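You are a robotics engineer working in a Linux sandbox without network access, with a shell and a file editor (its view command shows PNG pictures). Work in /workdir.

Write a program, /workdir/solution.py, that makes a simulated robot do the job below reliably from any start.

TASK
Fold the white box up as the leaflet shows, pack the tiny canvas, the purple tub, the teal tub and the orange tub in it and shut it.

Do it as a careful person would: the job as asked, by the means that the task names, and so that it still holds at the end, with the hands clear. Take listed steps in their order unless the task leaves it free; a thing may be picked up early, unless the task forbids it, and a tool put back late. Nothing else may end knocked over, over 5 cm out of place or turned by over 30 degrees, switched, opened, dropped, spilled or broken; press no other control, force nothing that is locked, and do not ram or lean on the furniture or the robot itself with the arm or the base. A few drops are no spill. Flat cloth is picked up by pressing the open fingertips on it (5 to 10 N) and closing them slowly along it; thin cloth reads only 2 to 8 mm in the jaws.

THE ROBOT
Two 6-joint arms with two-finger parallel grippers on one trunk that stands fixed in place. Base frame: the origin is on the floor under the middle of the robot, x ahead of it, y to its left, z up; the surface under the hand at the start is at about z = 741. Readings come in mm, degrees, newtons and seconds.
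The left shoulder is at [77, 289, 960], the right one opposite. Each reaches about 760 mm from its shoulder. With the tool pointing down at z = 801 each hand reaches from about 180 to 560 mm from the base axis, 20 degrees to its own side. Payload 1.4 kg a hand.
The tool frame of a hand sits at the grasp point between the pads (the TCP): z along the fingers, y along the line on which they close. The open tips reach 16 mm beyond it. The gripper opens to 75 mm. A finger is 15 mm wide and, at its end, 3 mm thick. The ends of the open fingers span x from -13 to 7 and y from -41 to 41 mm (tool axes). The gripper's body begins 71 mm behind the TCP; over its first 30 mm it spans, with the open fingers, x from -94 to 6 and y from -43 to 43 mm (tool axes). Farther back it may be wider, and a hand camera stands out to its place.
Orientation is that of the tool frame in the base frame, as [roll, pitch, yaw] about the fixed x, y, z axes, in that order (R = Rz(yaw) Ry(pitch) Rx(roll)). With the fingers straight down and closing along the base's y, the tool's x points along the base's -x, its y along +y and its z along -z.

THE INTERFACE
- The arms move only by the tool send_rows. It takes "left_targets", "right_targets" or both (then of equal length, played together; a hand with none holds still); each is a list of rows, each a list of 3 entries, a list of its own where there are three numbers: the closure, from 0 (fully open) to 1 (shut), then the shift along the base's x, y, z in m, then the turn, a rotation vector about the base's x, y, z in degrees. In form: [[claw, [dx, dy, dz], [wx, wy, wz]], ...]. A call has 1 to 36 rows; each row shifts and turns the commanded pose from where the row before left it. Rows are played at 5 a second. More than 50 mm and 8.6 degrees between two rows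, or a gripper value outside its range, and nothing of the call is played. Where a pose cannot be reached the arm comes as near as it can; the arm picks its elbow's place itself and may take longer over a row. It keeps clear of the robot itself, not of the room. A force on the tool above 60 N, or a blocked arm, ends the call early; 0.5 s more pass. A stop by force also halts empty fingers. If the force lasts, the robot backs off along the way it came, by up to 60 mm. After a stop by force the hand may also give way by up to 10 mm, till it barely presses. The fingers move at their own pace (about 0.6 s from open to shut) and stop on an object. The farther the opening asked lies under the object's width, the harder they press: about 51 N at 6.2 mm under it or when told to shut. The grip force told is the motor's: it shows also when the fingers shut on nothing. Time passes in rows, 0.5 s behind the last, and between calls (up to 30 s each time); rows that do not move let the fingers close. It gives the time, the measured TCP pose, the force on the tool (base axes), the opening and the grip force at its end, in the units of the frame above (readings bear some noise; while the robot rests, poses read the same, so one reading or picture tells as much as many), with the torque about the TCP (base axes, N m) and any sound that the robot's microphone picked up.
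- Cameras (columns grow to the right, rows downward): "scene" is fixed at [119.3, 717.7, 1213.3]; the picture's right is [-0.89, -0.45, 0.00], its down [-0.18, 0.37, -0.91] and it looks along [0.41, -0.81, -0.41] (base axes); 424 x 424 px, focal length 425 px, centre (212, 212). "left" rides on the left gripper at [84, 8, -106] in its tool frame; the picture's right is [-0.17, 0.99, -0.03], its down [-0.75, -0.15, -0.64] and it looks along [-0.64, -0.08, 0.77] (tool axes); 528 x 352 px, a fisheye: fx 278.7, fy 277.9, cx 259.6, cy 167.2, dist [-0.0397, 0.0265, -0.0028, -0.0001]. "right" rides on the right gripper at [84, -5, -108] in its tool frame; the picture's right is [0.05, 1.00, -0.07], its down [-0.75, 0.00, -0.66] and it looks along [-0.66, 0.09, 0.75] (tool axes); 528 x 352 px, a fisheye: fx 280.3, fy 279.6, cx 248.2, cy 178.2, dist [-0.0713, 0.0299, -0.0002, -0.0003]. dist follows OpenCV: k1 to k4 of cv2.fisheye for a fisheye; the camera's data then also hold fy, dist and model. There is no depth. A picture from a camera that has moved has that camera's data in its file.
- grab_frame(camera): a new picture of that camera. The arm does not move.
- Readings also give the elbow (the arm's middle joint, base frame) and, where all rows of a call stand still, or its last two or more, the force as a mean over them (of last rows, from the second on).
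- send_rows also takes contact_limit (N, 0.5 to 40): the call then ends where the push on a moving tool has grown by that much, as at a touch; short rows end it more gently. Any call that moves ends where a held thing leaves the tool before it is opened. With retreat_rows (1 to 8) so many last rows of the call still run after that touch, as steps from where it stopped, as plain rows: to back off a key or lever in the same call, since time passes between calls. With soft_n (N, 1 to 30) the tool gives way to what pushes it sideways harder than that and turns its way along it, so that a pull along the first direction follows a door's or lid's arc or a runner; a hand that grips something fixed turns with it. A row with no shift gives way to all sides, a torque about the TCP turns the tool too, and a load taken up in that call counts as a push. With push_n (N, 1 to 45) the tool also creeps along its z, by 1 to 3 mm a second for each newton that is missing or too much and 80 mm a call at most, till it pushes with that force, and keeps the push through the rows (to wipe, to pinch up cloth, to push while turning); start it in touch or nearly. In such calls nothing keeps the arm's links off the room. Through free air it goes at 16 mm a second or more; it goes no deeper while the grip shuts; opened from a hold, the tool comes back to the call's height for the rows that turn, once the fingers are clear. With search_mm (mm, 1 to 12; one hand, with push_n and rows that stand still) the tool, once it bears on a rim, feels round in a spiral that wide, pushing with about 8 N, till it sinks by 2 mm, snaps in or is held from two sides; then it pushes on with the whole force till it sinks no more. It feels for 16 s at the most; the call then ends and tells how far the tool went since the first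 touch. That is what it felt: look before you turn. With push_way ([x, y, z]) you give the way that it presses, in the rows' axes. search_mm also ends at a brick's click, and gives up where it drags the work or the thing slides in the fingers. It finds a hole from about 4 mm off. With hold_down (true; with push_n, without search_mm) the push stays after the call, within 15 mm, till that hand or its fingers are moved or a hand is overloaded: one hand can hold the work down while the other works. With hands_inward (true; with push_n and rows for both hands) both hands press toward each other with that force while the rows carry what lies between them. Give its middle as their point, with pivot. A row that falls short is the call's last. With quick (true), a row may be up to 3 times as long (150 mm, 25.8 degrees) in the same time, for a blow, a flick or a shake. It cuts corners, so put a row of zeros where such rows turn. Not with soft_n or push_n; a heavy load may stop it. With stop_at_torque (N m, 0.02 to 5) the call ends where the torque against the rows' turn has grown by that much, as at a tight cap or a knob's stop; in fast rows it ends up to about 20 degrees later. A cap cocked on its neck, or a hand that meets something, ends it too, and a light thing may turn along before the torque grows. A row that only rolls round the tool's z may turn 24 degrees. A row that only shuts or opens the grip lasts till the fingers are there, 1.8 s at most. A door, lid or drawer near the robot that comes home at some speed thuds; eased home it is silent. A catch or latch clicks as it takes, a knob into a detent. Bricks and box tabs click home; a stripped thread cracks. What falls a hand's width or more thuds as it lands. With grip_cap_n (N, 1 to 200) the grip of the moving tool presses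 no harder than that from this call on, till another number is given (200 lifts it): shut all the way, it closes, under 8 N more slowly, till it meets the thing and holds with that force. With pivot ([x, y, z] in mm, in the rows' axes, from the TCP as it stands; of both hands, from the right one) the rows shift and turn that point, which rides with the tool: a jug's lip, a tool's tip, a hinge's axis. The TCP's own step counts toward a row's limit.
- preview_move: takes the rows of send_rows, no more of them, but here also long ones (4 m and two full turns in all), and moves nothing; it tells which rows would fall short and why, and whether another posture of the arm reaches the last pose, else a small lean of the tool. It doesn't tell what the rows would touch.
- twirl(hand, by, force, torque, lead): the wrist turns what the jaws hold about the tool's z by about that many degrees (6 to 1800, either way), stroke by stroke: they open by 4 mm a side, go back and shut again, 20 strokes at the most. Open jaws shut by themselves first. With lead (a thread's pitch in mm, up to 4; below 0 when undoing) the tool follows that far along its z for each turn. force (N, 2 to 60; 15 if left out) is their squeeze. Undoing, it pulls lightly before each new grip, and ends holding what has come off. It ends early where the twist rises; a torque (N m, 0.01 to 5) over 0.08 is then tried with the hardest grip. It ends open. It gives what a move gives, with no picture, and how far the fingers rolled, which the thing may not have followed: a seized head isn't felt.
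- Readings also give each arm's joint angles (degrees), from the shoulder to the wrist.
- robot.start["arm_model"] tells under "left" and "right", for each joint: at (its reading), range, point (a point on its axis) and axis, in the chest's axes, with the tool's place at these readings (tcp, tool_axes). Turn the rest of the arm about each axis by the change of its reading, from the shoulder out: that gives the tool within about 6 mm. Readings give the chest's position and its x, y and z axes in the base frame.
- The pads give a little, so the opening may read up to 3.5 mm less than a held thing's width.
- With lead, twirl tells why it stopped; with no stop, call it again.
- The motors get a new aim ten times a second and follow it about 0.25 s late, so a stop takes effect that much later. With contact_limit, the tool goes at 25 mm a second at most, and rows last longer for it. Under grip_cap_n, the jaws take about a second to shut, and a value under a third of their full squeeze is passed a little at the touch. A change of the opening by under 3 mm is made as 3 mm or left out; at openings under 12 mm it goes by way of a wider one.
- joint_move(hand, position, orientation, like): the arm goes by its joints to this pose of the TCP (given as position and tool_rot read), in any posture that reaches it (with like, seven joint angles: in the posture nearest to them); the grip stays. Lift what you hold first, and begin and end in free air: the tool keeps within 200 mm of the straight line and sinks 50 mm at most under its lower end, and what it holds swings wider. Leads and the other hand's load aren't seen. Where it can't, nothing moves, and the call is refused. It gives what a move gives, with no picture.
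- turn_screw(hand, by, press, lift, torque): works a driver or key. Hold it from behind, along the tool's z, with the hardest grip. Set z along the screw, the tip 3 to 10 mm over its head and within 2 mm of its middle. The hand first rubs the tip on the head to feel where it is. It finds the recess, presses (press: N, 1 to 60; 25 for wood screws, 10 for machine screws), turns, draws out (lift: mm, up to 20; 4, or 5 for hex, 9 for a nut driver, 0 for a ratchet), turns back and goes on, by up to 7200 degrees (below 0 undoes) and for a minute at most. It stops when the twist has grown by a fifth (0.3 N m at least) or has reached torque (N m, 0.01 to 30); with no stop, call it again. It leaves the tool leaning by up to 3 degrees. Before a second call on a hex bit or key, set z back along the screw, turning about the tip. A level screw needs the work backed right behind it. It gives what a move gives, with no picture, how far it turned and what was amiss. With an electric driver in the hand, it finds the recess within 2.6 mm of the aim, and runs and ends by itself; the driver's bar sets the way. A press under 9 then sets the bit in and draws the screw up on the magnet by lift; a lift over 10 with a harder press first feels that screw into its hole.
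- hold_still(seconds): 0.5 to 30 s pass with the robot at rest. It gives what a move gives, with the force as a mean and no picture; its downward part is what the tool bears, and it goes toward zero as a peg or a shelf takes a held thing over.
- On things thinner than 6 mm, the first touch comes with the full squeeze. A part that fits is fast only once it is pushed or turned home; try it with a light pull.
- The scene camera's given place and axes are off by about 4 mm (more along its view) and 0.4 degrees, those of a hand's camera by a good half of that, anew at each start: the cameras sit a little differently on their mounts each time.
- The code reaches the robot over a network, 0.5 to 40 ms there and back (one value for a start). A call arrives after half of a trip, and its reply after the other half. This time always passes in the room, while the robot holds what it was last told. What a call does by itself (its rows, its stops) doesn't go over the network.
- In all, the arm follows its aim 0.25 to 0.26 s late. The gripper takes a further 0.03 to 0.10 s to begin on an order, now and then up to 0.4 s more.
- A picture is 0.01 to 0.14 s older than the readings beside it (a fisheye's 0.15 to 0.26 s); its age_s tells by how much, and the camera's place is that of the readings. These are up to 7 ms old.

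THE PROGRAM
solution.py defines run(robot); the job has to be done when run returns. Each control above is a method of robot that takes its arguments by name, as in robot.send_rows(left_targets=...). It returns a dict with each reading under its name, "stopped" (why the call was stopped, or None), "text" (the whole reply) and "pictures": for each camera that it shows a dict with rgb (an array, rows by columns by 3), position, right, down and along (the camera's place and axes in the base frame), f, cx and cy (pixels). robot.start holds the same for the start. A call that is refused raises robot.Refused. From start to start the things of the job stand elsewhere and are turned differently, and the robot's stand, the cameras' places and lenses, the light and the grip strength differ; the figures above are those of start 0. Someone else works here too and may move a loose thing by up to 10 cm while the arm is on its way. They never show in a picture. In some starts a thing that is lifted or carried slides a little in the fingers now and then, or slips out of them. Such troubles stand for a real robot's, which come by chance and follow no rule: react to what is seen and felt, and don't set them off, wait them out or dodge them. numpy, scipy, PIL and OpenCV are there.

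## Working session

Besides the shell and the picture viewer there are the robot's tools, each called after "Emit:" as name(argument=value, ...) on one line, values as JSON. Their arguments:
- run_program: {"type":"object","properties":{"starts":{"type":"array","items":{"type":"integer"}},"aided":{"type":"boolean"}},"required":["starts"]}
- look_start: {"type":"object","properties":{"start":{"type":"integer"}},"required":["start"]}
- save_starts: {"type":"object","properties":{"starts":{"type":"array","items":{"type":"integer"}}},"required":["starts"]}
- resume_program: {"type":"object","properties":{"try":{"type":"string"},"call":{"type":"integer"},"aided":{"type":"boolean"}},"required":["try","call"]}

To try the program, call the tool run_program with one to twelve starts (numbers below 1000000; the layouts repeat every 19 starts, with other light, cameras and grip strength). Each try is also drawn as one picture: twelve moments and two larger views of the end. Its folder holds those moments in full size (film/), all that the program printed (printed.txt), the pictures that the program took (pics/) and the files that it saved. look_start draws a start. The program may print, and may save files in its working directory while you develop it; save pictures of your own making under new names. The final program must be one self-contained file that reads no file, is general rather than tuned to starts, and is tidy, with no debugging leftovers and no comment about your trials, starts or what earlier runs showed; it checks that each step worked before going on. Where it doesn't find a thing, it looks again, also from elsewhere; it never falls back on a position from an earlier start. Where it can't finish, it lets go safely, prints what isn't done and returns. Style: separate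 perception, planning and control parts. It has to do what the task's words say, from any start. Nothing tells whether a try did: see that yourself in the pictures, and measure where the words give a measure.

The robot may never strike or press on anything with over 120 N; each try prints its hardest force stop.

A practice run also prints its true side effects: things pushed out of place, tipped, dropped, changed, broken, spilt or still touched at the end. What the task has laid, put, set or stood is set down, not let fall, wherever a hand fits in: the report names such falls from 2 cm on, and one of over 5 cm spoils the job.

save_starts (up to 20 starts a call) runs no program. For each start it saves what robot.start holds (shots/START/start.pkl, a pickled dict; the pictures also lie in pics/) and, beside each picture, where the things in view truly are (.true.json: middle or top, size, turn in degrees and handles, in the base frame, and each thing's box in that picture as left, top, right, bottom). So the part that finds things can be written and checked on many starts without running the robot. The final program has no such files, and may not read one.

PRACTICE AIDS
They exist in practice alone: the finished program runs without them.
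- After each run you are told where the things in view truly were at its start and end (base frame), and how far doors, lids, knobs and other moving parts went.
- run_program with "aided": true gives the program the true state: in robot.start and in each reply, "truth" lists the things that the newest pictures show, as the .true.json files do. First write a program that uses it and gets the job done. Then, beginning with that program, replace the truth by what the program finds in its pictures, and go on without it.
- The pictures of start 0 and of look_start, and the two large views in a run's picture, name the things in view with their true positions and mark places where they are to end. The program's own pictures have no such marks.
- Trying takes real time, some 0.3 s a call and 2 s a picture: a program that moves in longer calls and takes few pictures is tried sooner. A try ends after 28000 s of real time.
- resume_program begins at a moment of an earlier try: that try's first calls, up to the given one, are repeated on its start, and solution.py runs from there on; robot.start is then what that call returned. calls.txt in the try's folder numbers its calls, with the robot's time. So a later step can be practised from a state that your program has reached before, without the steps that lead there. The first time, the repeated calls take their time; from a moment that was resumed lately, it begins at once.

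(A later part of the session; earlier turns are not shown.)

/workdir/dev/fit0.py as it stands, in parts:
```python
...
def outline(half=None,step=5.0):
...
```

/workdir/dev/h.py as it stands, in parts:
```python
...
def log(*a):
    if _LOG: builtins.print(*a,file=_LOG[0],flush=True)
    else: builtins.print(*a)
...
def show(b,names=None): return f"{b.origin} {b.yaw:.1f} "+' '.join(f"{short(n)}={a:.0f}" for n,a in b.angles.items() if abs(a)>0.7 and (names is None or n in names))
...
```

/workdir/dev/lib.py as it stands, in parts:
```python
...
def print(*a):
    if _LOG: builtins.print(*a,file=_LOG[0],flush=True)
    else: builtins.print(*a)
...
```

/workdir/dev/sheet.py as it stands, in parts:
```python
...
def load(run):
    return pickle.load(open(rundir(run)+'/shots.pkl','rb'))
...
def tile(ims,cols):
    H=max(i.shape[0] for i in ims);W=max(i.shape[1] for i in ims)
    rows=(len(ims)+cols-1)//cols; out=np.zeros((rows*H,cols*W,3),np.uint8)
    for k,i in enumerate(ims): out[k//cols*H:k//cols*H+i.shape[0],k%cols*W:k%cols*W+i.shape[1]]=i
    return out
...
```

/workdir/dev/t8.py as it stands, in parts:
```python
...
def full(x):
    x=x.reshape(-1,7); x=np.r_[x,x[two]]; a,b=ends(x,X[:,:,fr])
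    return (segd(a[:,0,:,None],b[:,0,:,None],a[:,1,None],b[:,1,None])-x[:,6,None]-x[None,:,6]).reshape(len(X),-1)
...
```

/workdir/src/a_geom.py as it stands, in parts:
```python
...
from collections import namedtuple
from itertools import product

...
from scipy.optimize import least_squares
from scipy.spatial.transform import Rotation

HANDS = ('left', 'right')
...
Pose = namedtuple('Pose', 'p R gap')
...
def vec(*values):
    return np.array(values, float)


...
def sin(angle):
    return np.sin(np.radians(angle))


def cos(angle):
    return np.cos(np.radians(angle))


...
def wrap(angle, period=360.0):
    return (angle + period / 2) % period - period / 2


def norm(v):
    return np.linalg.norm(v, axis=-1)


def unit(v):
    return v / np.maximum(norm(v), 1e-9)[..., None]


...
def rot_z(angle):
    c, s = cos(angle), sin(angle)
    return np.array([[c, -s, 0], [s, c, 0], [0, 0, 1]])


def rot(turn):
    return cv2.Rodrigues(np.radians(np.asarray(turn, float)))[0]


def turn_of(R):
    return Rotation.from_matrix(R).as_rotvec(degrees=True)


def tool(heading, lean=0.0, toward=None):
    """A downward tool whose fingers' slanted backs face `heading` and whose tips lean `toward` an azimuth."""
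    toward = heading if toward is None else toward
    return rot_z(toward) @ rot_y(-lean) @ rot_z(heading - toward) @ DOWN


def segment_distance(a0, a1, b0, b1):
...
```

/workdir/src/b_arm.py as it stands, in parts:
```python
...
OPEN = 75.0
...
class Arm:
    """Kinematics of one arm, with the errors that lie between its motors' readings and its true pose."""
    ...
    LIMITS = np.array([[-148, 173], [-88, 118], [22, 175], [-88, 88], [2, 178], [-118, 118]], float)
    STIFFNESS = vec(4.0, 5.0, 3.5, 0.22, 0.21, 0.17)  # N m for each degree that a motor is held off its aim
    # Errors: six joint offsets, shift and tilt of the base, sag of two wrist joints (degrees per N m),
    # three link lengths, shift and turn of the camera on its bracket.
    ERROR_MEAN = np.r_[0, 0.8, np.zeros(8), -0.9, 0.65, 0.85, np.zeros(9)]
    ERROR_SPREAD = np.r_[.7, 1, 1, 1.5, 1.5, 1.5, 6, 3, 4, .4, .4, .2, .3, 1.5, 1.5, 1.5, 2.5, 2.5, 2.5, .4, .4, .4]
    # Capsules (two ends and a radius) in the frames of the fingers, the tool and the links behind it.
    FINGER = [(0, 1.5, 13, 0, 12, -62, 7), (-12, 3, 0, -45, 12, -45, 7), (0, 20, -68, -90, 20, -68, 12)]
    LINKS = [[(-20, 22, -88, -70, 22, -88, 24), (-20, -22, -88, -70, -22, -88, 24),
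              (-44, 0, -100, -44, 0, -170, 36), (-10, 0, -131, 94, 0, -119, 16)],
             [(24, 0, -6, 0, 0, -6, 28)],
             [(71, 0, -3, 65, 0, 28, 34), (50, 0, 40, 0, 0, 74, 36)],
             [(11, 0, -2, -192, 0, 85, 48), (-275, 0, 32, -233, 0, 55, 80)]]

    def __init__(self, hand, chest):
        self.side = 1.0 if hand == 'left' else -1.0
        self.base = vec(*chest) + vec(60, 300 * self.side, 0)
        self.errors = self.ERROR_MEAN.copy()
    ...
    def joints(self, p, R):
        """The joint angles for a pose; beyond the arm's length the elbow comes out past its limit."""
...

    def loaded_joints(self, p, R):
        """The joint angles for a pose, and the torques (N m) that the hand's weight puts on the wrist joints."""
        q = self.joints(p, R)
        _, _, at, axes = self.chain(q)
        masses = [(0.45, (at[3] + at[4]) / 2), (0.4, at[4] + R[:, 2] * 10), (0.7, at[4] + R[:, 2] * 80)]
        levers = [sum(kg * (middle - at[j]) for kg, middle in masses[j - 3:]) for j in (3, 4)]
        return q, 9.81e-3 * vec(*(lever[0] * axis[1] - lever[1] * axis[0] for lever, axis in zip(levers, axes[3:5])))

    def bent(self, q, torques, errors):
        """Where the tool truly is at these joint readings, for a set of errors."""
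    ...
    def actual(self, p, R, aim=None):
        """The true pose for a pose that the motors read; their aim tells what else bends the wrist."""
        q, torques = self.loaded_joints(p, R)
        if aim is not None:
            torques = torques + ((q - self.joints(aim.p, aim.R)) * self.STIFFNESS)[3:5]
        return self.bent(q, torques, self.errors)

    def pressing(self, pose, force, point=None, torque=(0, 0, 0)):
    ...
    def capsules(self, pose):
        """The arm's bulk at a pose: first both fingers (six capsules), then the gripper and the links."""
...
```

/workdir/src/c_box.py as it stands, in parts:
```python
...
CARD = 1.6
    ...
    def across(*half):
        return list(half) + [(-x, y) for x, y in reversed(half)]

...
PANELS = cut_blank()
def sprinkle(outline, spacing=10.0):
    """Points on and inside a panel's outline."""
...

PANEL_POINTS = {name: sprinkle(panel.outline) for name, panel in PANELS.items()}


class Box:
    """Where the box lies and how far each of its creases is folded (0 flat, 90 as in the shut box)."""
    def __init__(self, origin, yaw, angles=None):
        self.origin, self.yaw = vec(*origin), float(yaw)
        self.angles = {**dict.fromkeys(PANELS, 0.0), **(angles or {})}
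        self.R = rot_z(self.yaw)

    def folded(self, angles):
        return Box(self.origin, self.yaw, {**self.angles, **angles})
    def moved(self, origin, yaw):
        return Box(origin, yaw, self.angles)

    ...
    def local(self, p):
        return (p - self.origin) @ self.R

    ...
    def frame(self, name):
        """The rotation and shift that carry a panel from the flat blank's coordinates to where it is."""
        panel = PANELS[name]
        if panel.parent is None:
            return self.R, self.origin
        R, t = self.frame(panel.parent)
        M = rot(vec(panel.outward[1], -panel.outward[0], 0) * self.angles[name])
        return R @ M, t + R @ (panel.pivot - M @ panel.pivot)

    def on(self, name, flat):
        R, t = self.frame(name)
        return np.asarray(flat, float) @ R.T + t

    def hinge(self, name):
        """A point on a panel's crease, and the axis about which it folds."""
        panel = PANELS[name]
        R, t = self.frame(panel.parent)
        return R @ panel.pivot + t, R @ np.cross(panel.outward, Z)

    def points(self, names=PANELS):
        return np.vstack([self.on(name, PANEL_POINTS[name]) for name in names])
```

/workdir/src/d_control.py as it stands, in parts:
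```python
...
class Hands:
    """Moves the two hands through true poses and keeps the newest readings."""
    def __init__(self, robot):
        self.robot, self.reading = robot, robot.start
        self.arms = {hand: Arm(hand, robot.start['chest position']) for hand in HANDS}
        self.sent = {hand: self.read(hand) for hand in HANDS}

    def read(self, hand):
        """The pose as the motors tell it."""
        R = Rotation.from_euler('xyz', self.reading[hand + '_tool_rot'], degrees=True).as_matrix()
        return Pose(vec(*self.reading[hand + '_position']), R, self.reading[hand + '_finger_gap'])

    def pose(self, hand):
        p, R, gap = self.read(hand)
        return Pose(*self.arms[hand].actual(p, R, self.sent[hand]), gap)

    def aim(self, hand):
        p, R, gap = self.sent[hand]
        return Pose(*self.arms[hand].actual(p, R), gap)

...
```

```bash
cd /workdir/src; python3 - <<'EOF'
s=open('c_box.py').read()
s=s.replace('''PANEL_POINTS = {name: sprinkle(panel.outline) for name, panel in PANELS.items()}
''','''def rim_samples(spacing):
    """Points along all panels' edges: the panel's number, the place, the outward normal, the crease's number or -1."""
    rows = []
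    for number, (name, panel) in enumerate(PANELS.items()):
        for a, b in zip(panel.outline, np.roll(panel.outline, -1, 0)):
            length, outward = norm(b - a), np.cross(unit(b - a), Z)
            creases = [k for k, (key, other) in enumerate(PANELS.items()) if k and name in (key, other.parent)
                       and abs((np.array([a, b]) - other.pivot) @ other.outward).max() < 0.5]
            count = int(max(length - 3, 0) / spacing)
            rows += [(number, a + (b - a) * (1.5 + (k + 0.5) / count * (length - 3)) / length, outward, (creases + [-1])[0])
                     for k in range(count)]
    return [np.array(column) for column in zip(*rows)]


def carries(parent, name):
    """Whether a panel moves when `parent` is folded."""
    return name is not None and (name == parent or carries(parent, PANELS[name].parent))


NAMES = list(PANELS)
PANEL_POINTS = {name: sprinkle(panel.outline) for name, panel in PANELS.items()}
PANEL_HULLS = {name: ConvexHull(panel.outline[:, :2]).equations for name, panel in PANELS.items()}
CARRIES = np.array([[carries(parent, name) for name in NAMES] for parent in NAMES])
RIM_SPACING = 5.0
RIM_PANEL, RIM_PLACE, RIM_OUTWARD, RIM_CREASE = rim_samples(RIM_SPACING)
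''')
s=s.replace('''        self.R = rot_z(self.yaw)
''','''        self.R = rot_z(self.yaw)
        self.frames = {'floor': (self.R, self.origin)}
''')
s=s.replace('''        panel = PANELS[name]
        if panel.parent is None:
            return self.R, self.origin
        R, t = self.frame(panel.parent)
        M = rot(vec(panel.outward[1], -panel.outward[0], 0) * self.angles[name])
        return R @ M, t + R @ (panel.pivot - M @ panel.pivot)
''','''        if name not in self.frames:
            panel = PANELS[name]
            R, t = self.frame(panel.parent)
            M = rot(vec(panel.outward[1], -panel.outward[0], 0) * self.angles[name])
            self.frames[name] = R @ M, t + R @ (panel.pivot - M @ panel.pivot)
        return self.frames[name]
''')
s=s.replace('''for name in names])

''','''for name in names])

    def hides(self, points, eye):
        """Which points lie behind a panel, seen from `eye`."""
        hidden = np.zeros(len(points), bool)
        for name, hull in PANEL_HULLS.items():
            R, t = self.frame(name)
            flat, flat_eye = (points - t) @ R - Z * CARD / 2, (eye - t) @ R - Z * CARD / 2
            behind = flat[:, 2] * np.sign(flat_eye[2]) < -1.2
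            flat = flat[behind]
            crossing = flat + (flat_eye - flat) * flat[:, 2:] / (flat[:, 2:] - flat_eye[2])
            hidden[behind] |= (crossing[:, :2] @ hull[:, :2].T + hull[:, 2]).max(1) < 1.0
        return hidden

''')
open('c_box.py','w').write(s)
s=open('a_geom.py').read()
s=s.replace("from scipy.spatial.transform","from scipy.spatial import ConvexHull\nfrom scipy.spatial.transform")
open('a_geom.py','w').write(s)
EOF
cat > e_sight.py <<'EOF'


# ============================================================================= perception: cameras

def sample(image, uv):
    """The image's values at fractional pixels; 0 outside it."""
    rows = uv.reshape(-1, uv.shape[-2], 2).astype(np.float32)
    return cv2.remap(image, rows, None, cv2.INTER_LINEAR).reshape(uv.shape[:-1] + image.shape[2:])


class View:
    """One picture, with its camera's true place and the parts of the robot that may stand in its way."""

    def __init__(self, name, picture, hands):
        self.name, self.rgb = name, np.asarray(picture['rgb'])
        self.focal, self.centre = vec(picture['f'], picture.get('fy', picture['f'])), vec(picture['cx'], picture['cy'])
        self.fisheye = picture.get('dist')
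        u, _, vt = np.linalg.svd(np.c_[picture['right'], picture['down'], picture['along']])
        self.mount = vec(*picture['position']), u @ vt
        self.arm = hands.arms.get(name)
        if self.arm:
            p, R, self.gap = hands.read(name)
            self.mount = (self.mount[0] - p) @ R, R.T @ self.mount[1]
            self.joints = self.arm.loaded_joints(p, R, hands.sent[name])
        self.p, self.R = self.place(self.arm.errors if self.arm else hands.scene_errors)
        self.bulk = np.vstack([hands.arms[hand].capsules(hands.pose(hand))[:8 if hand == name else None] for hand in HANDS])
        self.smooth = cv2.GaussianBlur(self.rgb.astype(np.float32), (0, 0), 0.8)
        tone = self.smooth @ np.float32([0, 0.3, 0.7]) + 10
        self.slope = np.dstack(np.gradient(tone)[::-1]) / cv2.blur(cv2.dilate(tone, np.ones((7, 7))), (3, 3))[..., None]

    def place(self, errors):
        """The camera's position and axes, given the errors of what it stands on."""
        shift, turn = errors[-6:-3], rot(errors[-3:])
        p, R = self.arm.bent(*self.joints, errors) if self.arm else (np.zeros(3), np.eye(3))
        return p + R @ (self.mount[0] + shift), R @ turn @ self.mount[1]

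    def lens(self, points):
        if self.fisheye is None:
            return points[..., :2] / np.maximum(points[..., 2:], 1e-6) * self.focal + self.centre
        radius = np.maximum(np.hypot(points[..., 0], points[..., 1]), 1e-9)
        return points[..., :2] * (self.bend(np.arctan2(radius, points[..., 2])) / radius)[..., None] * self.focal + self.centre

    def bend(self, angle):
        k, square = self.fisheye, np.minimum(angle ** 2, 2.0)
        return angle * (1 + square * (k[0] + square * (k[1] + square * (k[2] + square * k[3]))))

    def project(self, points):
        return self.lens((points - self.p) @ self.R)

    def rays(self, uv):
        flat = (uv - self.centre) / self.focal
        radius = np.maximum(norm(flat), 1e-9)[..., None]
        angles = np.linspace(0, 1.5, 301)
        angle = np.arctan(radius) if self.fisheye is None else np.interp(radius, self.bend(angles), angles)
        return np.concatenate([flat * np.sin(angle) / radius, np.cos(angle)], -1) @ self.R.T

    def on_level(self, uv, z):
        rays = self.rays(uv)
        return self.p + rays * (z - self.p[2]) / np.minimum(rays[..., 2:], -0.02)

    def frames(self, uv, border=4):
        """Which pixels lie inside the picture and inside a fisheye's circle."""
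        inside = ((uv > border) & (uv < vec(*self.rgb.shape[1::-1]) - border)).all(-1)
        return inside & (norm((uv - self.centre) / self.focal) < 0.93)

    def sees(self, points):
        """Which points are in the picture and not behind the robot."""
        seen = self.frames(self.project(points))
        clear = segment_distance(self.p, points[seen, None], self.bulk[:, :3], self.bulk[:, 3:6]) - self.bulk[:, 6]
        seen[seen] = clear.min(1) > 1.0
        return seen


# ================================================================================= perception: box

class Edges:
    """The box's edges that a view should show, and how much the picture looks like an edge across each of them."""

    STEP = 0.5

    def __init__(self, view, box, reach, panel='floor'):
        frames = [box.frame(name) for name in NAMES]
        index = np.flatnonzero(CARRIES[NAMES.index(panel), RIM_PANEL])
        R, t = (np.array(column)[RIM_PANEL[index]] for column in zip(*frames))
        points = np.einsum('nij,nj->ni', R, RIM_PLACE[index]) + t
        facing = np.sign((R[:, :, 2] * (view.p - points)).sum(1))
        points += R[:, :, 2] * facing[:, None] * CARD / 2
        folded = vec(*box.angles.values())[RIM_CREASE[index]] > 35
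        keep = (RIM_CREASE[index] < 0) | (folded & (facing < 0))
        keep[keep] = view.sees(points[keep])
        keep[keep] = ~box.hides(points[keep], view.p)
        self.index, self.points, R = index[keep], points[keep], R[keep]
        self.panel = RIM_PANEL[self.index]
        outward = np.einsum('nij,nj->ni', R, RIM_OUTWARD[self.index])
        self.uv = view.project(self.points)
        per_mm = np.stack([view.project(self.points + axis * 0.1) - self.uv for axis in (X, Y, Z)], -1) * 10
        along = np.einsum('nij,nj->ni', per_mm, np.cross(R[:, :, 2], outward)) * facing[keep, None]
        self.weight = np.minimum(1.0, norm(along) * RIM_SPACING / 4)
        along = unit(along)
        self.across = along[:, ::-1] * [-1, 1]
        self.pixels_per_mm = np.einsum('ni,nij->nj', self.across, per_mm)
        self.offsets = np.arange(-reach, reach + 0.1, self.STEP)
        self.evidence = np.zeros((0, len(self.offsets)))
        if keep.any():
            uv = self.uv[:, None] + self.offsets[:, None] * self.across[:, None]
            slope = sum(sample(view.slope, uv + along[:, None] * k) for k in (-1.5, 0, 1.5)) / 3
            drop = -(slope * self.across[:, None]).sum(-1)
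            # A cut edge that faces the camera is dark; behind one that faces away anything may show.
            averted = (outward * (view.p - self.points)).sum(1) < 0
            drop = np.maximum(np.maximum(drop, -0.6 * drop * averted[:, None]) - abs((slope * along[:, None]).sum(-1)), 0)
            self.evidence = drop / (drop + 0.035)

    def score(self):
        return float(self.weight @ (self.evidence.max(1) - 0.42))

    def found(self):
        """For each point, how many pixels off the edge was found, and how far that can be trusted."""
        reach = self.offsets[-1]
        peaks = self.evidence[:, 1:-1] * (self.evidence[:, 1:-1] >= np.maximum(self.evidence[:, :-2], self.evidence[:, 2:]))
        rows, best = np.arange(len(peaks)), (peaks * (1 - 0.3 * abs(self.offsets[1:-1]) / reach)).argmax(1)
        before, at, after = (self.evidence[rows, best + k] for k in range(3))
        offset = self.offsets[best + 1] + self.STEP * np.clip((before - after) / 2 / np.minimum(before - 2 * at + after, -1e-6), -1, 1)
        trust = np.clip((peaks[rows, best] - 0.3) / 0.35, 0, 1) / (1 + (offset / max(0.8, reach / 4)) ** 2)
        return offset, self.weight * trust

    def per_degree(self, pivot, axis):
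        return np.radians((np.cross(axis, self.points - pivot) * self.pixels_per_mm).sum(1))


def slide(views, box, span=24, turn=6):
    """Tries the box at all places and headings near the given one. Gives the best and its score."""
    grid = np.array(list(product(np.arange(-span, span + 1, 2.0), np.arange(-span, span + 1, 2.0), np.arange(-turn, turn + 0.1, 0.75))))
    scores = np.zeros(len(grid))
    for view in views:
        edges = Edges(view, box, 2 * span + 10)
        evidence = ndimage.maximum_filter1d(edges.evidence[::2], 7, axis=1)
        evidence = evidence - evidence.mean(1, keepdims=True)
        moves = np.c_[edges.pixels_per_mm[:, :2], edges.per_degree(box.origin, Z)][::2]
        columns = np.clip(((grid @ moves.T + edges.offsets[-1]) / Edges.STEP + 0.5).astype(int), 0, len(edges.offsets) - 1)
        scores += evidence[np.arange(len(moves)), columns] @ edges.weight[::2]
    x, y, yaw = grid[(scores - 0.03 * norm(grid * [1, 1, 3])).argmax()]
    return box.moved(box.origin + vec(x, y, 0), box.yaw + yaw), scores.max()


def swing(views, box, name, low, high):
    """Tries a panel at all angles in a range. Gives the box at the best, and its lead over those more than 10 off."""
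    angles = np.arange(low, high + 0.1, 2.0)
    scores = np.array([sum(Edges(view, box.folded({name: angle}), 1.5, name).score() for view in views) for angle in angles])
    best = angles[scores.argmax()]
    return box.folded({name: best}), scores.max() - scores[abs(angles - best) > 10].max(initial=0.0)


Fit = namedtuple('Fit', 'box views covariance support count')


def fit(views, box, spread, play=(0.7, 0.2), reaches=(6, 4, 3, 2, 2)):
    """Fits the box's place, heading and angles, and each camera's place, to the edges in the views.

    `spread` tells how far x, y, the heading and each panel's angle may be off; `play` the same for a camera.
    """
    views = [copy(view) for view in views]
    prior = np.diag(np.r_[spread, np.tile(np.repeat(play, 3), len(views))] ** -2.0)
    total, own = np.zeros(len(prior)), len(spread)
    for reach in reaches:
        normal, pull, hits, count = prior.copy(), -prior @ total, 0.0, 1e-6
        for k, view in enumerate(views):
            edges = Edges(view, box, reach)
            offset, trust = edges.found()
            slopes = np.zeros((len(offset), len(prior)))
            slopes[:, :3] = np.c_[edges.pixels_per_mm[:, :2], edges.per_degree(box.origin, Z)]
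            for j, name in enumerate(NAMES[1:], 1):
                slopes[:, 2 + j] = edges.per_degree(*box.hinge(name)) * CARRIES[j, edges.panel]
            slopes[:, own + 6 * k:][:, :6] = -np.c_[edges.pixels_per_mm, np.transpose([edges.per_degree(view.p, a) for a in (X, Y, Z)])]
            normal += slopes.T * trust @ slopes
            pull += slopes.T @ (trust * offset)
            hits, count = hits + trust.sum(), count + edges.weight.sum()
        step = np.linalg.solve(normal, pull)
        total += step
        box = Box(box.origin + vec(*step[:2], 0), box.yaw + step[2], {name: box.angles[name] + a for name, a in zip(NAMES[1:], step[3:own])})
        for view, change in zip(views, step[own:].reshape(-1, 6)):
            view.p, view.R = view.p + change[:3], rot(change[3:]) @ view.R
    return Fit(box, views, np.linalg.inv(normal), hits / count, hits)
EOF
python3 - <<'EOF'
s=open('a_geom.py').read().replace("from itertools","from copy import copy\nfrom itertools"); open('a_geom.py','w').write(s)
s=open('b_arm.py').read()
s=s.replace('''    def loaded_joints(self, p, R):
        """The joint angles for a pose, and the torques (N m) that the hand's weight puts on the wrist joints."""''','''    def loaded_joints(self, p, R, aim=None):
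        """The joint angles for a pose, and the torques (N m) on two wrist joints: of weight, and of a missed aim."""''')
s=s.replace('''        return q, 9.81e-3 * vec(*(lever[0] * axis[1] - lever[1] * axis[0] for lever, axis in zip(levers, axes[3:5])))
''','''        torques = 9.81e-3 * vec(*(lever[0] * axis[1] - lever[1] * axis[0] for lever, axis in zip(levers, axes[3:5])))
        if aim is not None:
            torques += ((q - self.joints(aim.p, aim.R)) * self.STIFFNESS)[3:5]
        return q, torques
''')
s=s.replace('''        """The true pose for a pose that the motors read; their aim tells what else bends the wrist."""
        q, torques = self.loaded_joints(p, R)
        if aim is not None:
            torques = torques + ((q - self.joints(aim.p, aim.R)) * self.STIFFNESS)[3:5]
        return self.bent(q, torques, self.errors)
''','''        """The true pose for a pose that the motors read."""
        return self.bent(*self.loaded_joints(p, R, aim), self.errors)
''')
open('b_arm.py','w').write(s)
s=open('d_control.py').read()
s=s.replace('''        self.sent = {hand: self.read(hand) for hand in HANDS}

''','''        self.sent = {hand: self.read(hand) for hand in HANDS}
        self.scene_errors = np.zeros(6)

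''',1)
open('d_control.py','w').write(s)
EOF
cd ../dev; cat > p.py <<'EOF'
import glob,pickle,time,sys,json
for _f in sorted(glob.glob('/workdir/src/[a-z]_*.py')): exec(compile(open(_f).read(),_f,'exec'))
from sheet import load,tile,rundir
np.set_printoptions(precision=1,suppress=True,linewidth=220)
def hands_for(o,errors=None,sent=None):
    class R: start=o
    H=Hands(R)
    if sent: H.sent={h:Pose(*sent[h]) for h in HANDS}
    for h in errors or ():
        if h=='scene': H.scene_errors=errors[h]
        else: H.arms[h].errors=errors[h]
    return H
def view_of(s,errors=None): return View(s['cam'],s['pic'],hands_for(s['o'],errors or s.get('extra'),s.get('sent')))
def short(n): return ''.join(w[0] for w in n.split()) if ' ' in n else n
def draw(v,box,k=1.5):
    im=cv2.resize(v.rgb[:,:,::-1],None,fx=k,fy=k,interpolation=cv2.INTER_CUBIC); e=Edges(v,box,2); o,t=e.found()
    for uv,w in zip(e.uv,t/e.weight): cv2.circle(im,tuple(((uv+.5)*k*16-8).astype(int)),16,(0,200,0) if w>.4 else (0,0,255),-1,cv2.LINE_AA,4)
    return im if v.name=='scene' else im[::-1,::-1].copy()
EOF
cat > q1.py <<'EOF'
from p import *
S=load(44); ims=[]
for i in (4,15,18,25,28,39):
    s=S[i]; v=view_of(s); b=Box(*s['box']); t=time.time()
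    f=fit([v],b,np.r_[.01,.01,.01,np.full(14,3.)],play=(5,1.5),reaches=(8,6,4,3,2,2))
    print(i,f.views[0].p-v.p,turn_of(f.views[0].R@v.R.T),round(f.support,2),round(f.count),{short(n):round(float(f.box.angles[n]-b.angles[n]),1) for n in NAMES if abs(f.box.angles[n]-b.angles[n])>1},round(time.time()-t,2))
    ims.append(draw(f.views[0],f.box,1.2))
cv2.imwrite('../v/s.png',tile(ims,3))
EOF
python3 q1.py
```

```text
4 [-0.6  3.5 -0.9] [-0.2  0.1  0.2] 0.55 82 {'front': 1.2, 'lid': -1.0, 'fs': -1.6, 'ffe': 2.1, 'fw': 1.8, 'nfe': -1.1} 0.02
15 [-2.  -0.2 -0.7] [-0.8  0.  -0.6] 0.32 43 {'back': -2.3, 'lid': -2.5, 'flap': -1.5, 'fbe': 1.2, 'ns': -2.3, 'nfe': -1.9, 'nbe': 2.4} 0.02
18 [ 1.7 -0.9 -0.7] [-0.   0.4 -0.1] 0.71 99 {'top': -1.4, 'inner': -1.1} 0.02
25 [ 2.4 -1.2 -3.6] [-0.2  0.2  0.2] 0.7 84 {'top': -1.2} 0.02
28 [ 0.6 -2.  -3. ] [ 0.3 -0.1 -0.2] 0.44 116 {'back': -2.4, 'fs': 2.2, 'fbe': -1.7, 'fw': 2.0, 'nfe': 3.0, 'nbe': 1.1} 0.02
39 [ 0.7  4.4 -7.1] [-1.2  1.   0. ] 0.39 79 {'front': -1.8, 'fs': -1.0, 'nfe': 2.4, 'nbe': 1.7} 0.02
```

View /workdir/v/s.png

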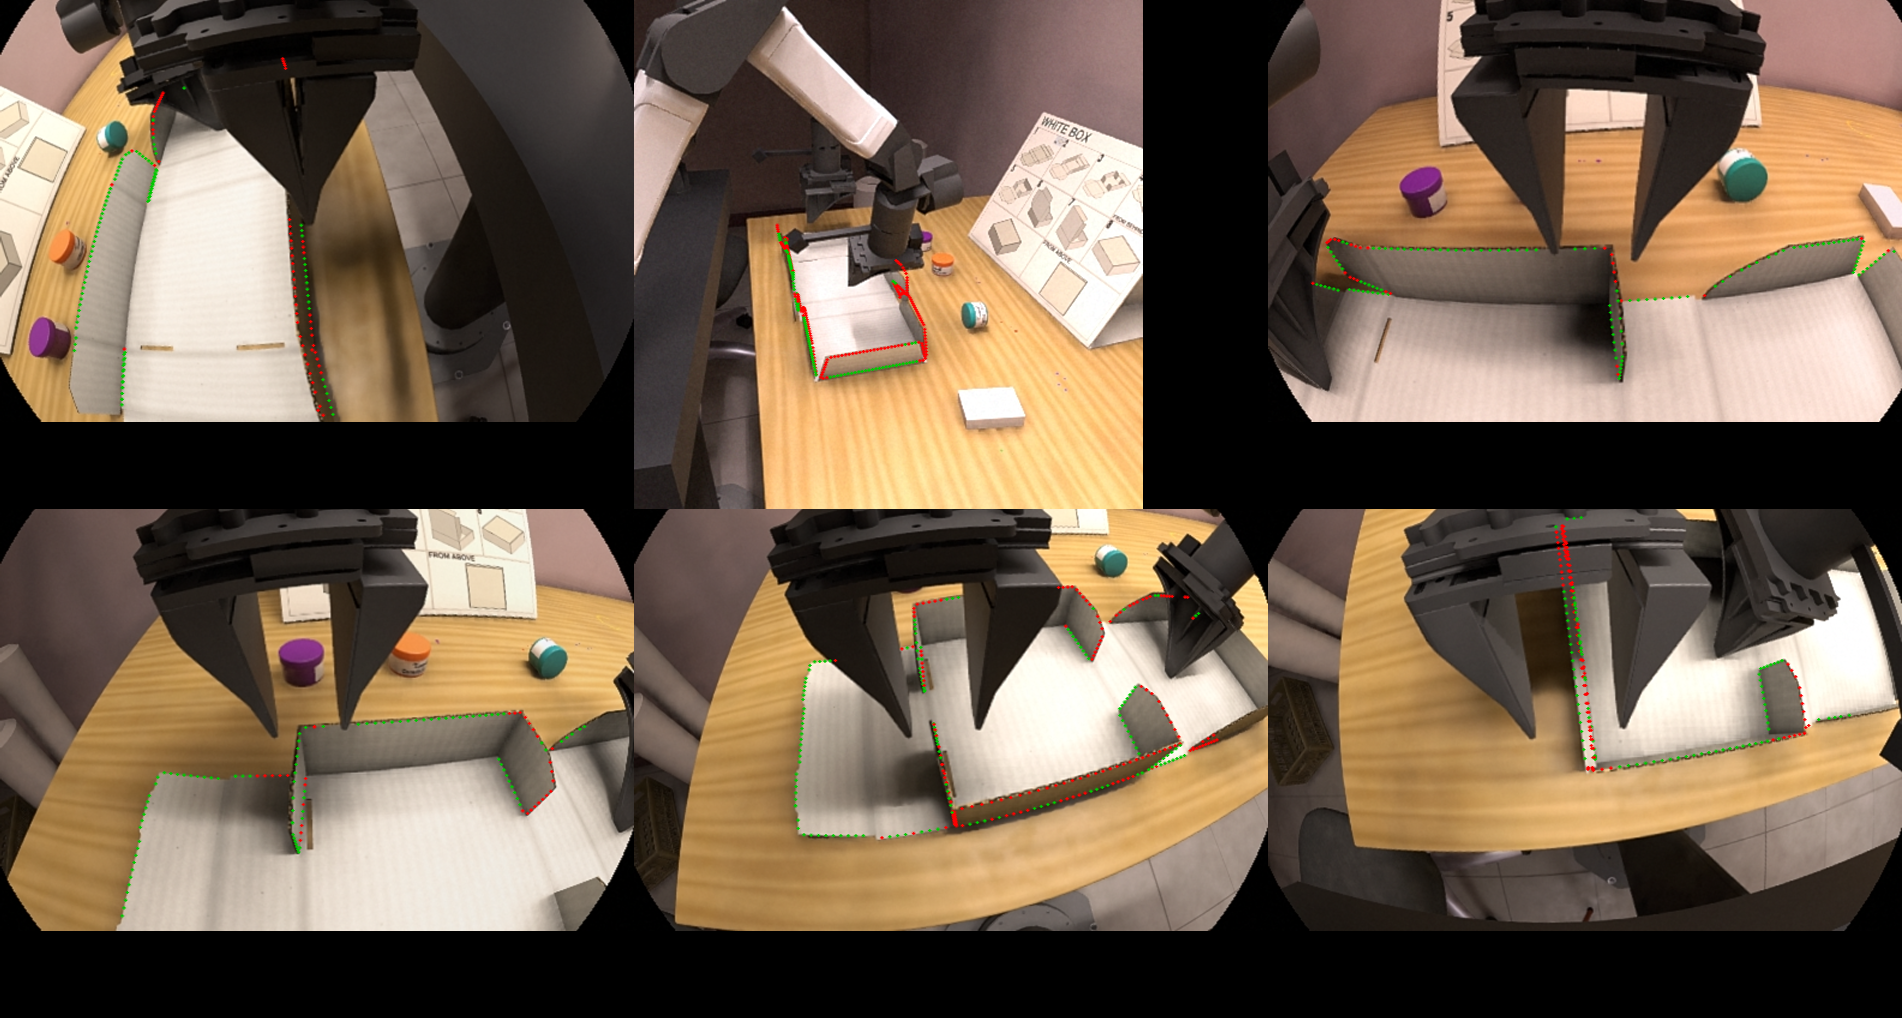

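```bash
cd /workdir/src; python3 - <<'EOF'
s=open('e_sight.py').read()
s=s.replace('''        tone = self.smooth @ np.float32([0, 0.3, 0.7]) + 10
        self.slope = np.dstack(np.gradient(tone)[::-1]) / cv2.blur(cv2.dilate(tone, np.ones((7, 7))), (3, 3))[..., None]
''','''        tones = self.smooth @ np.float32([[0, 0.8], [0.2, 0.2], [0.8, 0]]) + 10
        level = cv2.blur(cv2.dilate(tones, np.ones((7, 7))), (5, 5))
        self.slopes = np.dstack([np.gradient(tones, axis=axis) / level for axis in (1, 0)])
''')
a=s.index("            slope = sum(sample(view.slope"); b=s.index("    def score(self)")
s=s[:a]+'''            # A cut edge that faces the camera is a dark band; beyond it, or beyond an averted one, anything may show.
            band = np.maximum(-CARD * facing[keep] * (self.pixels_per_mm * R[:, :, 2]).sum(1), 0)
            darker = -self.change(view, uv, along)[..., 0]
            beyond = self.change(view, uv + (band[:, None] * self.across)[:, None], along)
            beyond = np.maximum(abs(beyond).max(-1), beyond[..., 1] - beyond[..., 0])
            strength = 0.6 * np.maximum(darker, 0) + 0.5 * beyond
            self.evidence = strength / (strength + 0.04)

    def change(self, view, uv, along):
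        """The change per pixel of the picture's bluish and reddish tones across the edges, less that along them."""
        slopes = sum(sample(view.slopes, uv + along[:, None] * k) for k in (-3, -1, 1, 3)).reshape(uv.shape + (2,)) / 4
        across, lengthwise = (np.einsum('ni,nkit->nkt', way, slopes) for way in (self.across, unit(along)))
        return np.sign(across) * np.maximum(abs(across) - 0.7 * abs(lengthwise), 0)

'''+s[b:]
s=s.replace('''        along = unit(along)
        self.across = along[:, ::-1] * [-1, 1]''','''        self.across = unit(along)[:, ::-1] * [-1, 1]''')
s=s.replace('''        inside = ((uv > border) & (uv < vec(*self.rgb.shape[1::-1]) - border)).all(-1)
        return inside & (norm((uv - self.centre) / self.focal) < 0.93)''','''        size = vec(*self.rgb.shape[1::-1])
        inside = ((uv > border) & (uv < size - border)).all(-1)
        return inside if self.fisheye is None else inside & (norm(uv - self.centre) < RIMR)''')
open('e_sight.py','w').write(s)
s=open('b_arm.py').read()
s=s.replace("(-20, -22, -88, -70, -22, -88, 24),\n","(-20, -22, -88, -70, -22, -88, 24), (-6, -42, -82, -6, 42, -82, 12),\n")
open('b_arm.py','w').write(s)
s=open('e_sight.py').read().replace("[:8 if hand","[:9 if hand"); open('e_sight.py','w').write(s)
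EOF
cd ../dev; python3 - <<'EOF'
import pickle,numpy as np
for i in range(0,20,2):
    d=pickle.load(open(f'/workdir/shots/{i}/start.pkl','rb'))
    for h in ('left','right'):
        p=d['pictures'][h]; v,u=np.mgrid[:352,:528]; r=np.hypot(u-p['cx'],v-p['cy']); m=p['rgb'].max(2)>40; r2=np.hypot(u-264,v-176)
        print(i,h[0],int(p['f']),int(p['cx']),int(p['cy']),int(r[m].max()),int(r2[m].max()),round(r[m].max()/p['f'],2),end=' | ')
    print(d['left_position'],d['right_position'])
EOF
```

```text
0 l 278 259 167 308 315 1.11 | 0 r 280 248 178 300 315 1.07 | [313.2, 117.3, 984.4] [318.6, -99.5, 952.2]
2 l 284 274 167 319 316 1.12 | 2 r 288 270 177 305 311 1.06 | [294.8, 264.4, 960.4] [267.3, -58.6, 960.7]
4 l 273 270 172 286 293 1.05 | 4 r 270 261 165 290 298 1.08 | [349.9, 179.9, 952.0] [353.9, -490.8, 950.8]
6 l 279 264 177 292 293 1.04 | 6 r 257 255 171 288 298 1.12 | [261.4, 80.2, 1020.9] [331.9, -214.0, 956.7]
8 l 276 251 172 311 317 1.13 | 8 r 260 256 171 286 295 1.1 | [303.9, 141.4, 959.9] [317.5, -103.9, 961.1]
10 l 272 261 171 288 291 1.06 | 10 r 278 265 171 311 313 1.12 | [306.0, 135.2, 993.0] [301.4, -143.3, 972.8]
12 l 257 258 177 290 295 1.13 | 12 r 278 267 170 305 311 1.1 | [265.3, 66.2, 999.4] [320.6, -229.2, 956.3]
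14 l 274 276 182 314 316 1.15 | 14 r 252 261 170 284 289 1.13 | [339.5, 201.3, 959.6] [309.9, -124.1, 959.6]
16 l 284 263 177 307 309 1.08 | 16 r 273 264 180 299 301 1.1 | [344.8, 194.2, 954.3] [312.5, -119.9, 974.5]
18 l 273 275 176 298 307 1.09 | 18 r 261 265 172 292 294 1.12 | [323.9, 79.0, 942.6] [281.8, -179.1, 998.2]
```

```bash
cd /workdir/src; sed -i 's/(norm(uv - self.centre) < RIMR)/(norm((uv - self.centre) \/ self.focal) < 1.0)/' e_sight.py
cat >> e_sight.py <<'EOF'


def spreads(shift, turn, angle, **angles):
    return np.r_[shift, shift, turn, [angles.get(name, angle) for name in NAMES[1:]]]


CELL = 4.0
GROUND = np.stack(np.meshgrid(np.arange(60, 900, CELL), np.arange(-760, 700, CELL), indexing='ij'), -1)


def ground_at(z):
    return np.dstack([GROUND, np.full(GROUND.shape[:2], z)])


def cell_of(points):
    """The column and row in the table's map."""
    return ((points[..., :2] - GROUND[0, 0]) / CELL)[..., ::-1]


def footprint(box):
    mask = np.zeros(GROUND.shape[:2], np.uint8)
    for name, panel in PANELS.items():
        cv2.fillPoly(mask, [np.round(cell_of(box.on(name, panel.outline))).astype(np.int32)], 1)
    return mask > 0


def distance_to(mask):
    return ndimage.distance_transform_edt(~mask) * CELL


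def tint(colours):
    """A colour without its brightness: red and blue against green, as logarithms."""
    logs = np.log(colours + 6.0)
    return logs[..., ::2] - logs[..., 1:2]


def from_above(view, z):
    """The picture laid onto the table's map, and which cells it shows."""
    points = ground_at(z)
    return sample(view.smooth, view.project(points)), view.sees(points)


def find_blank(views, z):
    """Looks all over the table for the flat blank: its shape in white, with wood round it."""
    whiteness = np.zeros(GROUND.shape[:2], np.float32)
    ahead = (abs(GROUND - [440, 0]) < [220, 380]).all(-1)
    for view in views:
        colours, seen = from_above(view, z)
        warmth, lit = tint(colours) @ [1, -1], seen & (colours.max(-1) > 70)
        if (lit & ahead).sum() > 2000:
            white, wood = np.percentile(warmth[lit & ahead], [5, 80])
            whiteness += lit * np.clip((white + wood - 2 * warmth) / max(wood - white, 0.3) * 2, -1, 1)
    best, middle = None, GROUND[105, 180]
    for yaw in range(-180, 180, 2):
        shape = footprint(Box((*middle, z), yaw))[5:206, 80:281]
        pattern = (shape & (distance_to(~shape) < 30)).astype(np.float32) - (~shape & (distance_to(shape) < 26))
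        match = cv2.filter2D(whiteness, -1, pattern, borderType=cv2.BORDER_CONSTANT)
        if best is None or match.max() > best[0]:
            best = match.max(), Box((*GROUND[np.unravel_index(match.argmax(), match.shape)], z), yaw)
    return best[1]


# ========================================================================= perception: calibration

SEEN_TIPS = np.array([(6.3, -38.75, 15.5), (6.3, 38.75, 15.5)])


def find_tip(view, tip):
    """The pixel of an open finger's tip, or None where its dark wedge doesn't stand out."""
    at, behind = view.lens((np.array([tip, tip + [-8, np.sign(tip[1]) * 1.5, -5]]) - view.mount[0]) @ view.mount[1])
    up = unit(behind - at)
    aside = vec(up[1], -up[0])
    columns, rows = np.meshgrid(np.arange(-24, 24.1, 0.25), np.arange(-22, 34, 0.25))
    patch = sample(view.rgb.max(2).astype(np.float32), at + columns[..., None] * aside + rows[..., None] * up)
    patch = cv2.GaussianBlur(patch, (0, 0), 2)
    dark, light = np.percentile(patch[-40:], 15), np.median(patch[:40])
    if light < dark * 1.6 + 15:
        return None
    for _ in range(2):
        labels, _ = ndimage.label(patch < (dark + light) / 2)
        if not labels[-1].any():
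            return None
        finger = labels == np.bincount(labels[-1])[1:].argmax() + 1
        width = finger.sum(1)
        end = np.argmax(width >= 8)
        if not 16 <= end < len(width) - 50:
            return None
        middle = max(int(np.flatnonzero(finger[end + 6]).mean()), 10)
        light = np.median(patch[end - 16:end - 8, middle - 10:middle + 10])
        dark = np.median(patch[end + 16:end + 32][finger[end + 16:end + 32]])
    if not (16 < width[end + 10] < 42 and 36 < width[end + 40] < 80):
        return None
    return at + columns[0][finger[end + 6]].mean() * aside + rows[end, 0] * up


class Calibration:
    """Learns the errors of the arms and cameras from pictures of the flat blank, whose shape is known."""

    def __init__(self, hands):
        self.hands, self.blanks, self.sightings, self.tips = hands, [], [], {hand: [] for hand in HANDS}

    def add(self, view):
        """Finds where a camera stands against the blank as it lies now."""
        blank, _ = slide([view], self.blanks[-1])
        found = fit([view], blank, spreads(0.01, 0.01, 0.01), play=(30, 5), reaches=(14, 10, 8, 6, 4, 3, 2, 2))
        if found.support < 0.55 or found.count < 45:
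            return False
        doubt = found.covariance[-6:, -6:] * 0.7 + np.diag([0.35] * 3 + [0.08] * 3) ** 2
        self.sightings.append((view, len(self.blanks) - 1, blank.local(found.views[0].p), blank.R.T @ found.views[0].R,
                               np.linalg.inv(np.linalg.cholesky(doubt))))
        tips = [find_tip(view, tip) for tip in SEEN_TIPS] if view.arm and view.gap > OPEN - 0.5 else [None]
        if all(tip is not None for tip in tips):
            self.tips[view.name].append((view, tips))
        return True

    def solve(self):
        """Sets the errors that explain all sightings best, and gives the blank as it lies now."""
        parts = {'left': slice(0, 22), 'right': slice(22, 44), 'scene': slice(44, 50)}
        places = np.ravel([(*blank.origin, blank.yaw) for blank in self.blanks])
        mean = np.r_[Arm.ERROR_MEAN, Arm.ERROR_MEAN, np.zeros(6), places]
        spread = np.r_[Arm.ERROR_SPREAD, Arm.ERROR_SPREAD, [5] * 3, [0.4] * 3, np.full(len(places), 30)]

        def misses(x):
            out, blanks = [(x - mean) / spread], [Box(place[:3], place[3]) for place in x[50:].reshape(-1, 4)]
            for view, number, p, R, weights in self.sightings:
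                true_p, true_R = view.place(x[parts[view.name]])
                out.append(weights @ np.r_[true_p - blanks[number].at(*p), turn_of(true_R @ (blanks[number].R @ R).T)])
            for hand in filter(self.tips.get, HANDS):
                view, errors = self.tips[hand][0][0], x[parts[hand]]
                pixels = view.lens((SEEN_TIPS - view.mount[0] - errors[-6:-3]) @ rot(errors[-3:]) @ view.mount[1])
                out.append((pixels - np.median([tips for _, tips in self.tips[hand]], 0)).ravel() / 0.15)
            return np.concatenate(out)

        first = np.r_[self.hands.arms['left'].errors, self.hands.arms['right'].errors, self.hands.scene_errors, places]
        x = least_squares(misses, first, loss='soft_l1', f_scale=2, x_scale=spread, ftol=1e-4).x
        self.hands.arms['left'].errors, self.hands.arms['right'].errors, self.hands.scene_errors = (x[part] for part in parts.values())
        self.blanks = [Box(place[:3], place[3]) for place in x[50:].reshape(-1, 4)]
        self.misses = misses(x)[len(x):]
        return self.blanks[-1]
EOF
cd ../dev; cat >> p.py <<'EOF'
def start_of(i):
    d=pickle.load(open(f'/workdir/shots/{i}/start.pkl','rb')); T={}
    for c in ('scene','left','right'):
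        for t in json.load(open(f'/workdir/shots/{i}/pics/000_{c}.true.json'))['things']: T[t['name']]=t
    return d,T
EOF
cat > q1.py <<'EOF'
from p import *
for i in range(20):
    d,T=start_of(i); H=hands_for(d); t=time.time(); V=[View(n,p,H) for n,p in d['pictures'].items()]; b=find_blank(V,741); t1=time.time()-t
    tb=T['white box']; c=vec(*tb['centre'])-Z*.8; C=Calibration(H); C.blanks.append(b); ok=[int(C.add(v)) for v in V]; b2=C.solve()
    print(i,b.origin-c,wrap(b.yaw-tb['yaw']-180),ok,b2.origin-c,round(wrap(b2.yaw-tb['yaw']-180),1),round(t1,1),round(time.time()-t,1))
CAL=pickle.load(open('CAL.pkl','rb'))
for st in (0,3,11):
    S=load(f'4:{st}'); tb=S[-1]['truth']['white box']; H=hands_for(S[0]['o']); C=Calibration(H); c=vec(*tb['centre'])-Z*.8; C.blanks.append(Box(c+[3,-3,3],tb['yaw']+181)); t=time.time()
    ok=[int(C.add(view_of(s))) for s in S]; b=C.solve(); print(st,''.join(map(str,ok)),b.origin-c,np.sqrt(np.mean(C.misses**2)),time.time()-t,[len(v) for v in C.tips.values()])
    for h in HANDS:
        a=H.arms[h]; a2=copy(a); a2.errors=CAL[st,h]['x']
        print(h,[a.actual(vec(x,y,760),tool(hd))[0]-a2.actual(vec(x,y,760),tool(hd))[0]-(b.origin-c) for x,y,hd in ((260,60*a.side,-90*a.side),(480,60*a.side,-90*a.side),(350,220*a.side,0))])
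EOF
python3 q1.py
```

```text
0 [-3.  -2.  -0.2] 0.0 [1, 1, 1] [ 0.7 -1.2  0.4] -0.2 2.4 3.2
1 [ 1.   6.  -9.2] 0.0 [1, 1, 1] [ 3.7 -8.1  1.7] 0.2 2.0 2.7
2 [19.  -5.  -8.2] -3.0 [1, 1, 1] [-7.9 -3.2 -1.8] -0.8 1.9 2.7
3 [ -2.  -15.    6.8] -2.0 [1, 1, 1] [ 4.8 -0.3  0.6] -0.3 1.9 2.6
4 [-1.   5.  -0.2] 0.0 [1, 1, 1] [ 3.4 -1.3  2.3] 0.5 1.9 2.8
5 [ 5.  13.   7.8] -3.0 [1, 0, 1] [-0.1 -3.8 -3.1] -0.0 2.2 2.9
6 [11.   4.  -5.2] 0.0 [1, 1, 1] [ 2.9 -3.7 -3.1] 0.1 2.1 2.8
7 [ -5.  -11.   -1.2] 1.0 [1, 1, 1] [ 3.3 -2.5  3.9] -0.4 1.9 2.7
8 [ 14.  -10.   -9.2] 0.0 [0, 1, 1] [-7.  -8.  -4.3] 1.6 2.1 2.7
9 [ 9.  -4.  -4.2] -2.0 [1, 1, 1] [ 0.8 -1.4 -3.6] 0.2 2.1 3.1
10 [ 2.  -9.   7.8] -1.0 [1, 1, 1] [ 5.2 -1.  -2.3] -0.3 3.0 3.8
11 [-7.   4.  -6.2] 2.0 [1, 1, 1] [-1.7 -2.1 -3. ] -0.3 2.3 3.3
12 [  3.  -13.   -4.2] 1.0 [1, 1, 1] [ 1.5 -2.9 -1.9] 0.2 2.3 3.3
13 [-32.   -8.    3.8] 5.0 [1, 1, 0] [ 6.8  3.1 -1.4] 0.5 2.2 2.9
14 [-6.   1.  -7.2] 0.0 [0, 1, 1] [-4.5 -3.4 -1. ] 1.9 2.1 2.9
15 [ 0.   1.  -2.2] -1.0 [1, 1, 1] [ 4.6 -1.1 -0.1] 0.2 2.0 2.8
16 [12.  -3.  -2.2] -4.0 [1, 1, 1] [-0.4 -3.2 -1.3] -0.8 2.7 3.9
17 [ 6.  14.   3.8] 0.0 [1, 1, 1] [ 4.2  0.3 -1.9] 0.3 2.2 3.1
18 [ 1.  13.   9.8] -2.0 [1, 1, 1] [ 4.5 -1.8  1.3] 0.4 2.0 2.9
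19 [ 5.  -2.  -0.2] 0.0 [1, 1, 1] [ 6.   1.2 -2.7] -0.5 2.0 2.7
0 111111111111111111111111111111111111111111111 [-1.9  1.4  1.6] 1.1789689364997513 11.870861053466797 [15, 15]
left [array([-0. , -1.1,  0.2]), array([-0.2,  0.5, -0.2]), array([-0.9, -0.3,  0. ])]
right [array([ 1.1, -0.3,  0.4]), array([1. , 0.5, 0.2]), array([ 1.9, -0.2,  0.3])]
3 111111111111111111111110111111111111111111111 [ 5.2  0.3 -0.5] 1.4183130968838091 10.308460474014282 [11, 12]
left [array([-0.1, -0.7,  0. ]), array([-0.4,  0.4,  0.1]), array([-1. , -0.3, -0. ])]
right [array([-0.2, -0.8,  0.2]), array([-0.1,  0.1, -0.6]), array([ 0.3, -0.2,  0.2])]
11 111111111111111111111111111111111111111111111 [-3.7  1.6 -0.5] 1.2924298605724862 11.584640741348267 [14, 11]
left [array([ 0.1, -0.3,  0.6]), array([-0.1,  0.2, -0.6]), array([-0.4, -0. ,  0. ])]
right [array([-0.5, -0.4, -0.4]), array([-0.4, -0.1, -0.4]), array([-0.2, -0.2, -0.4])]
```

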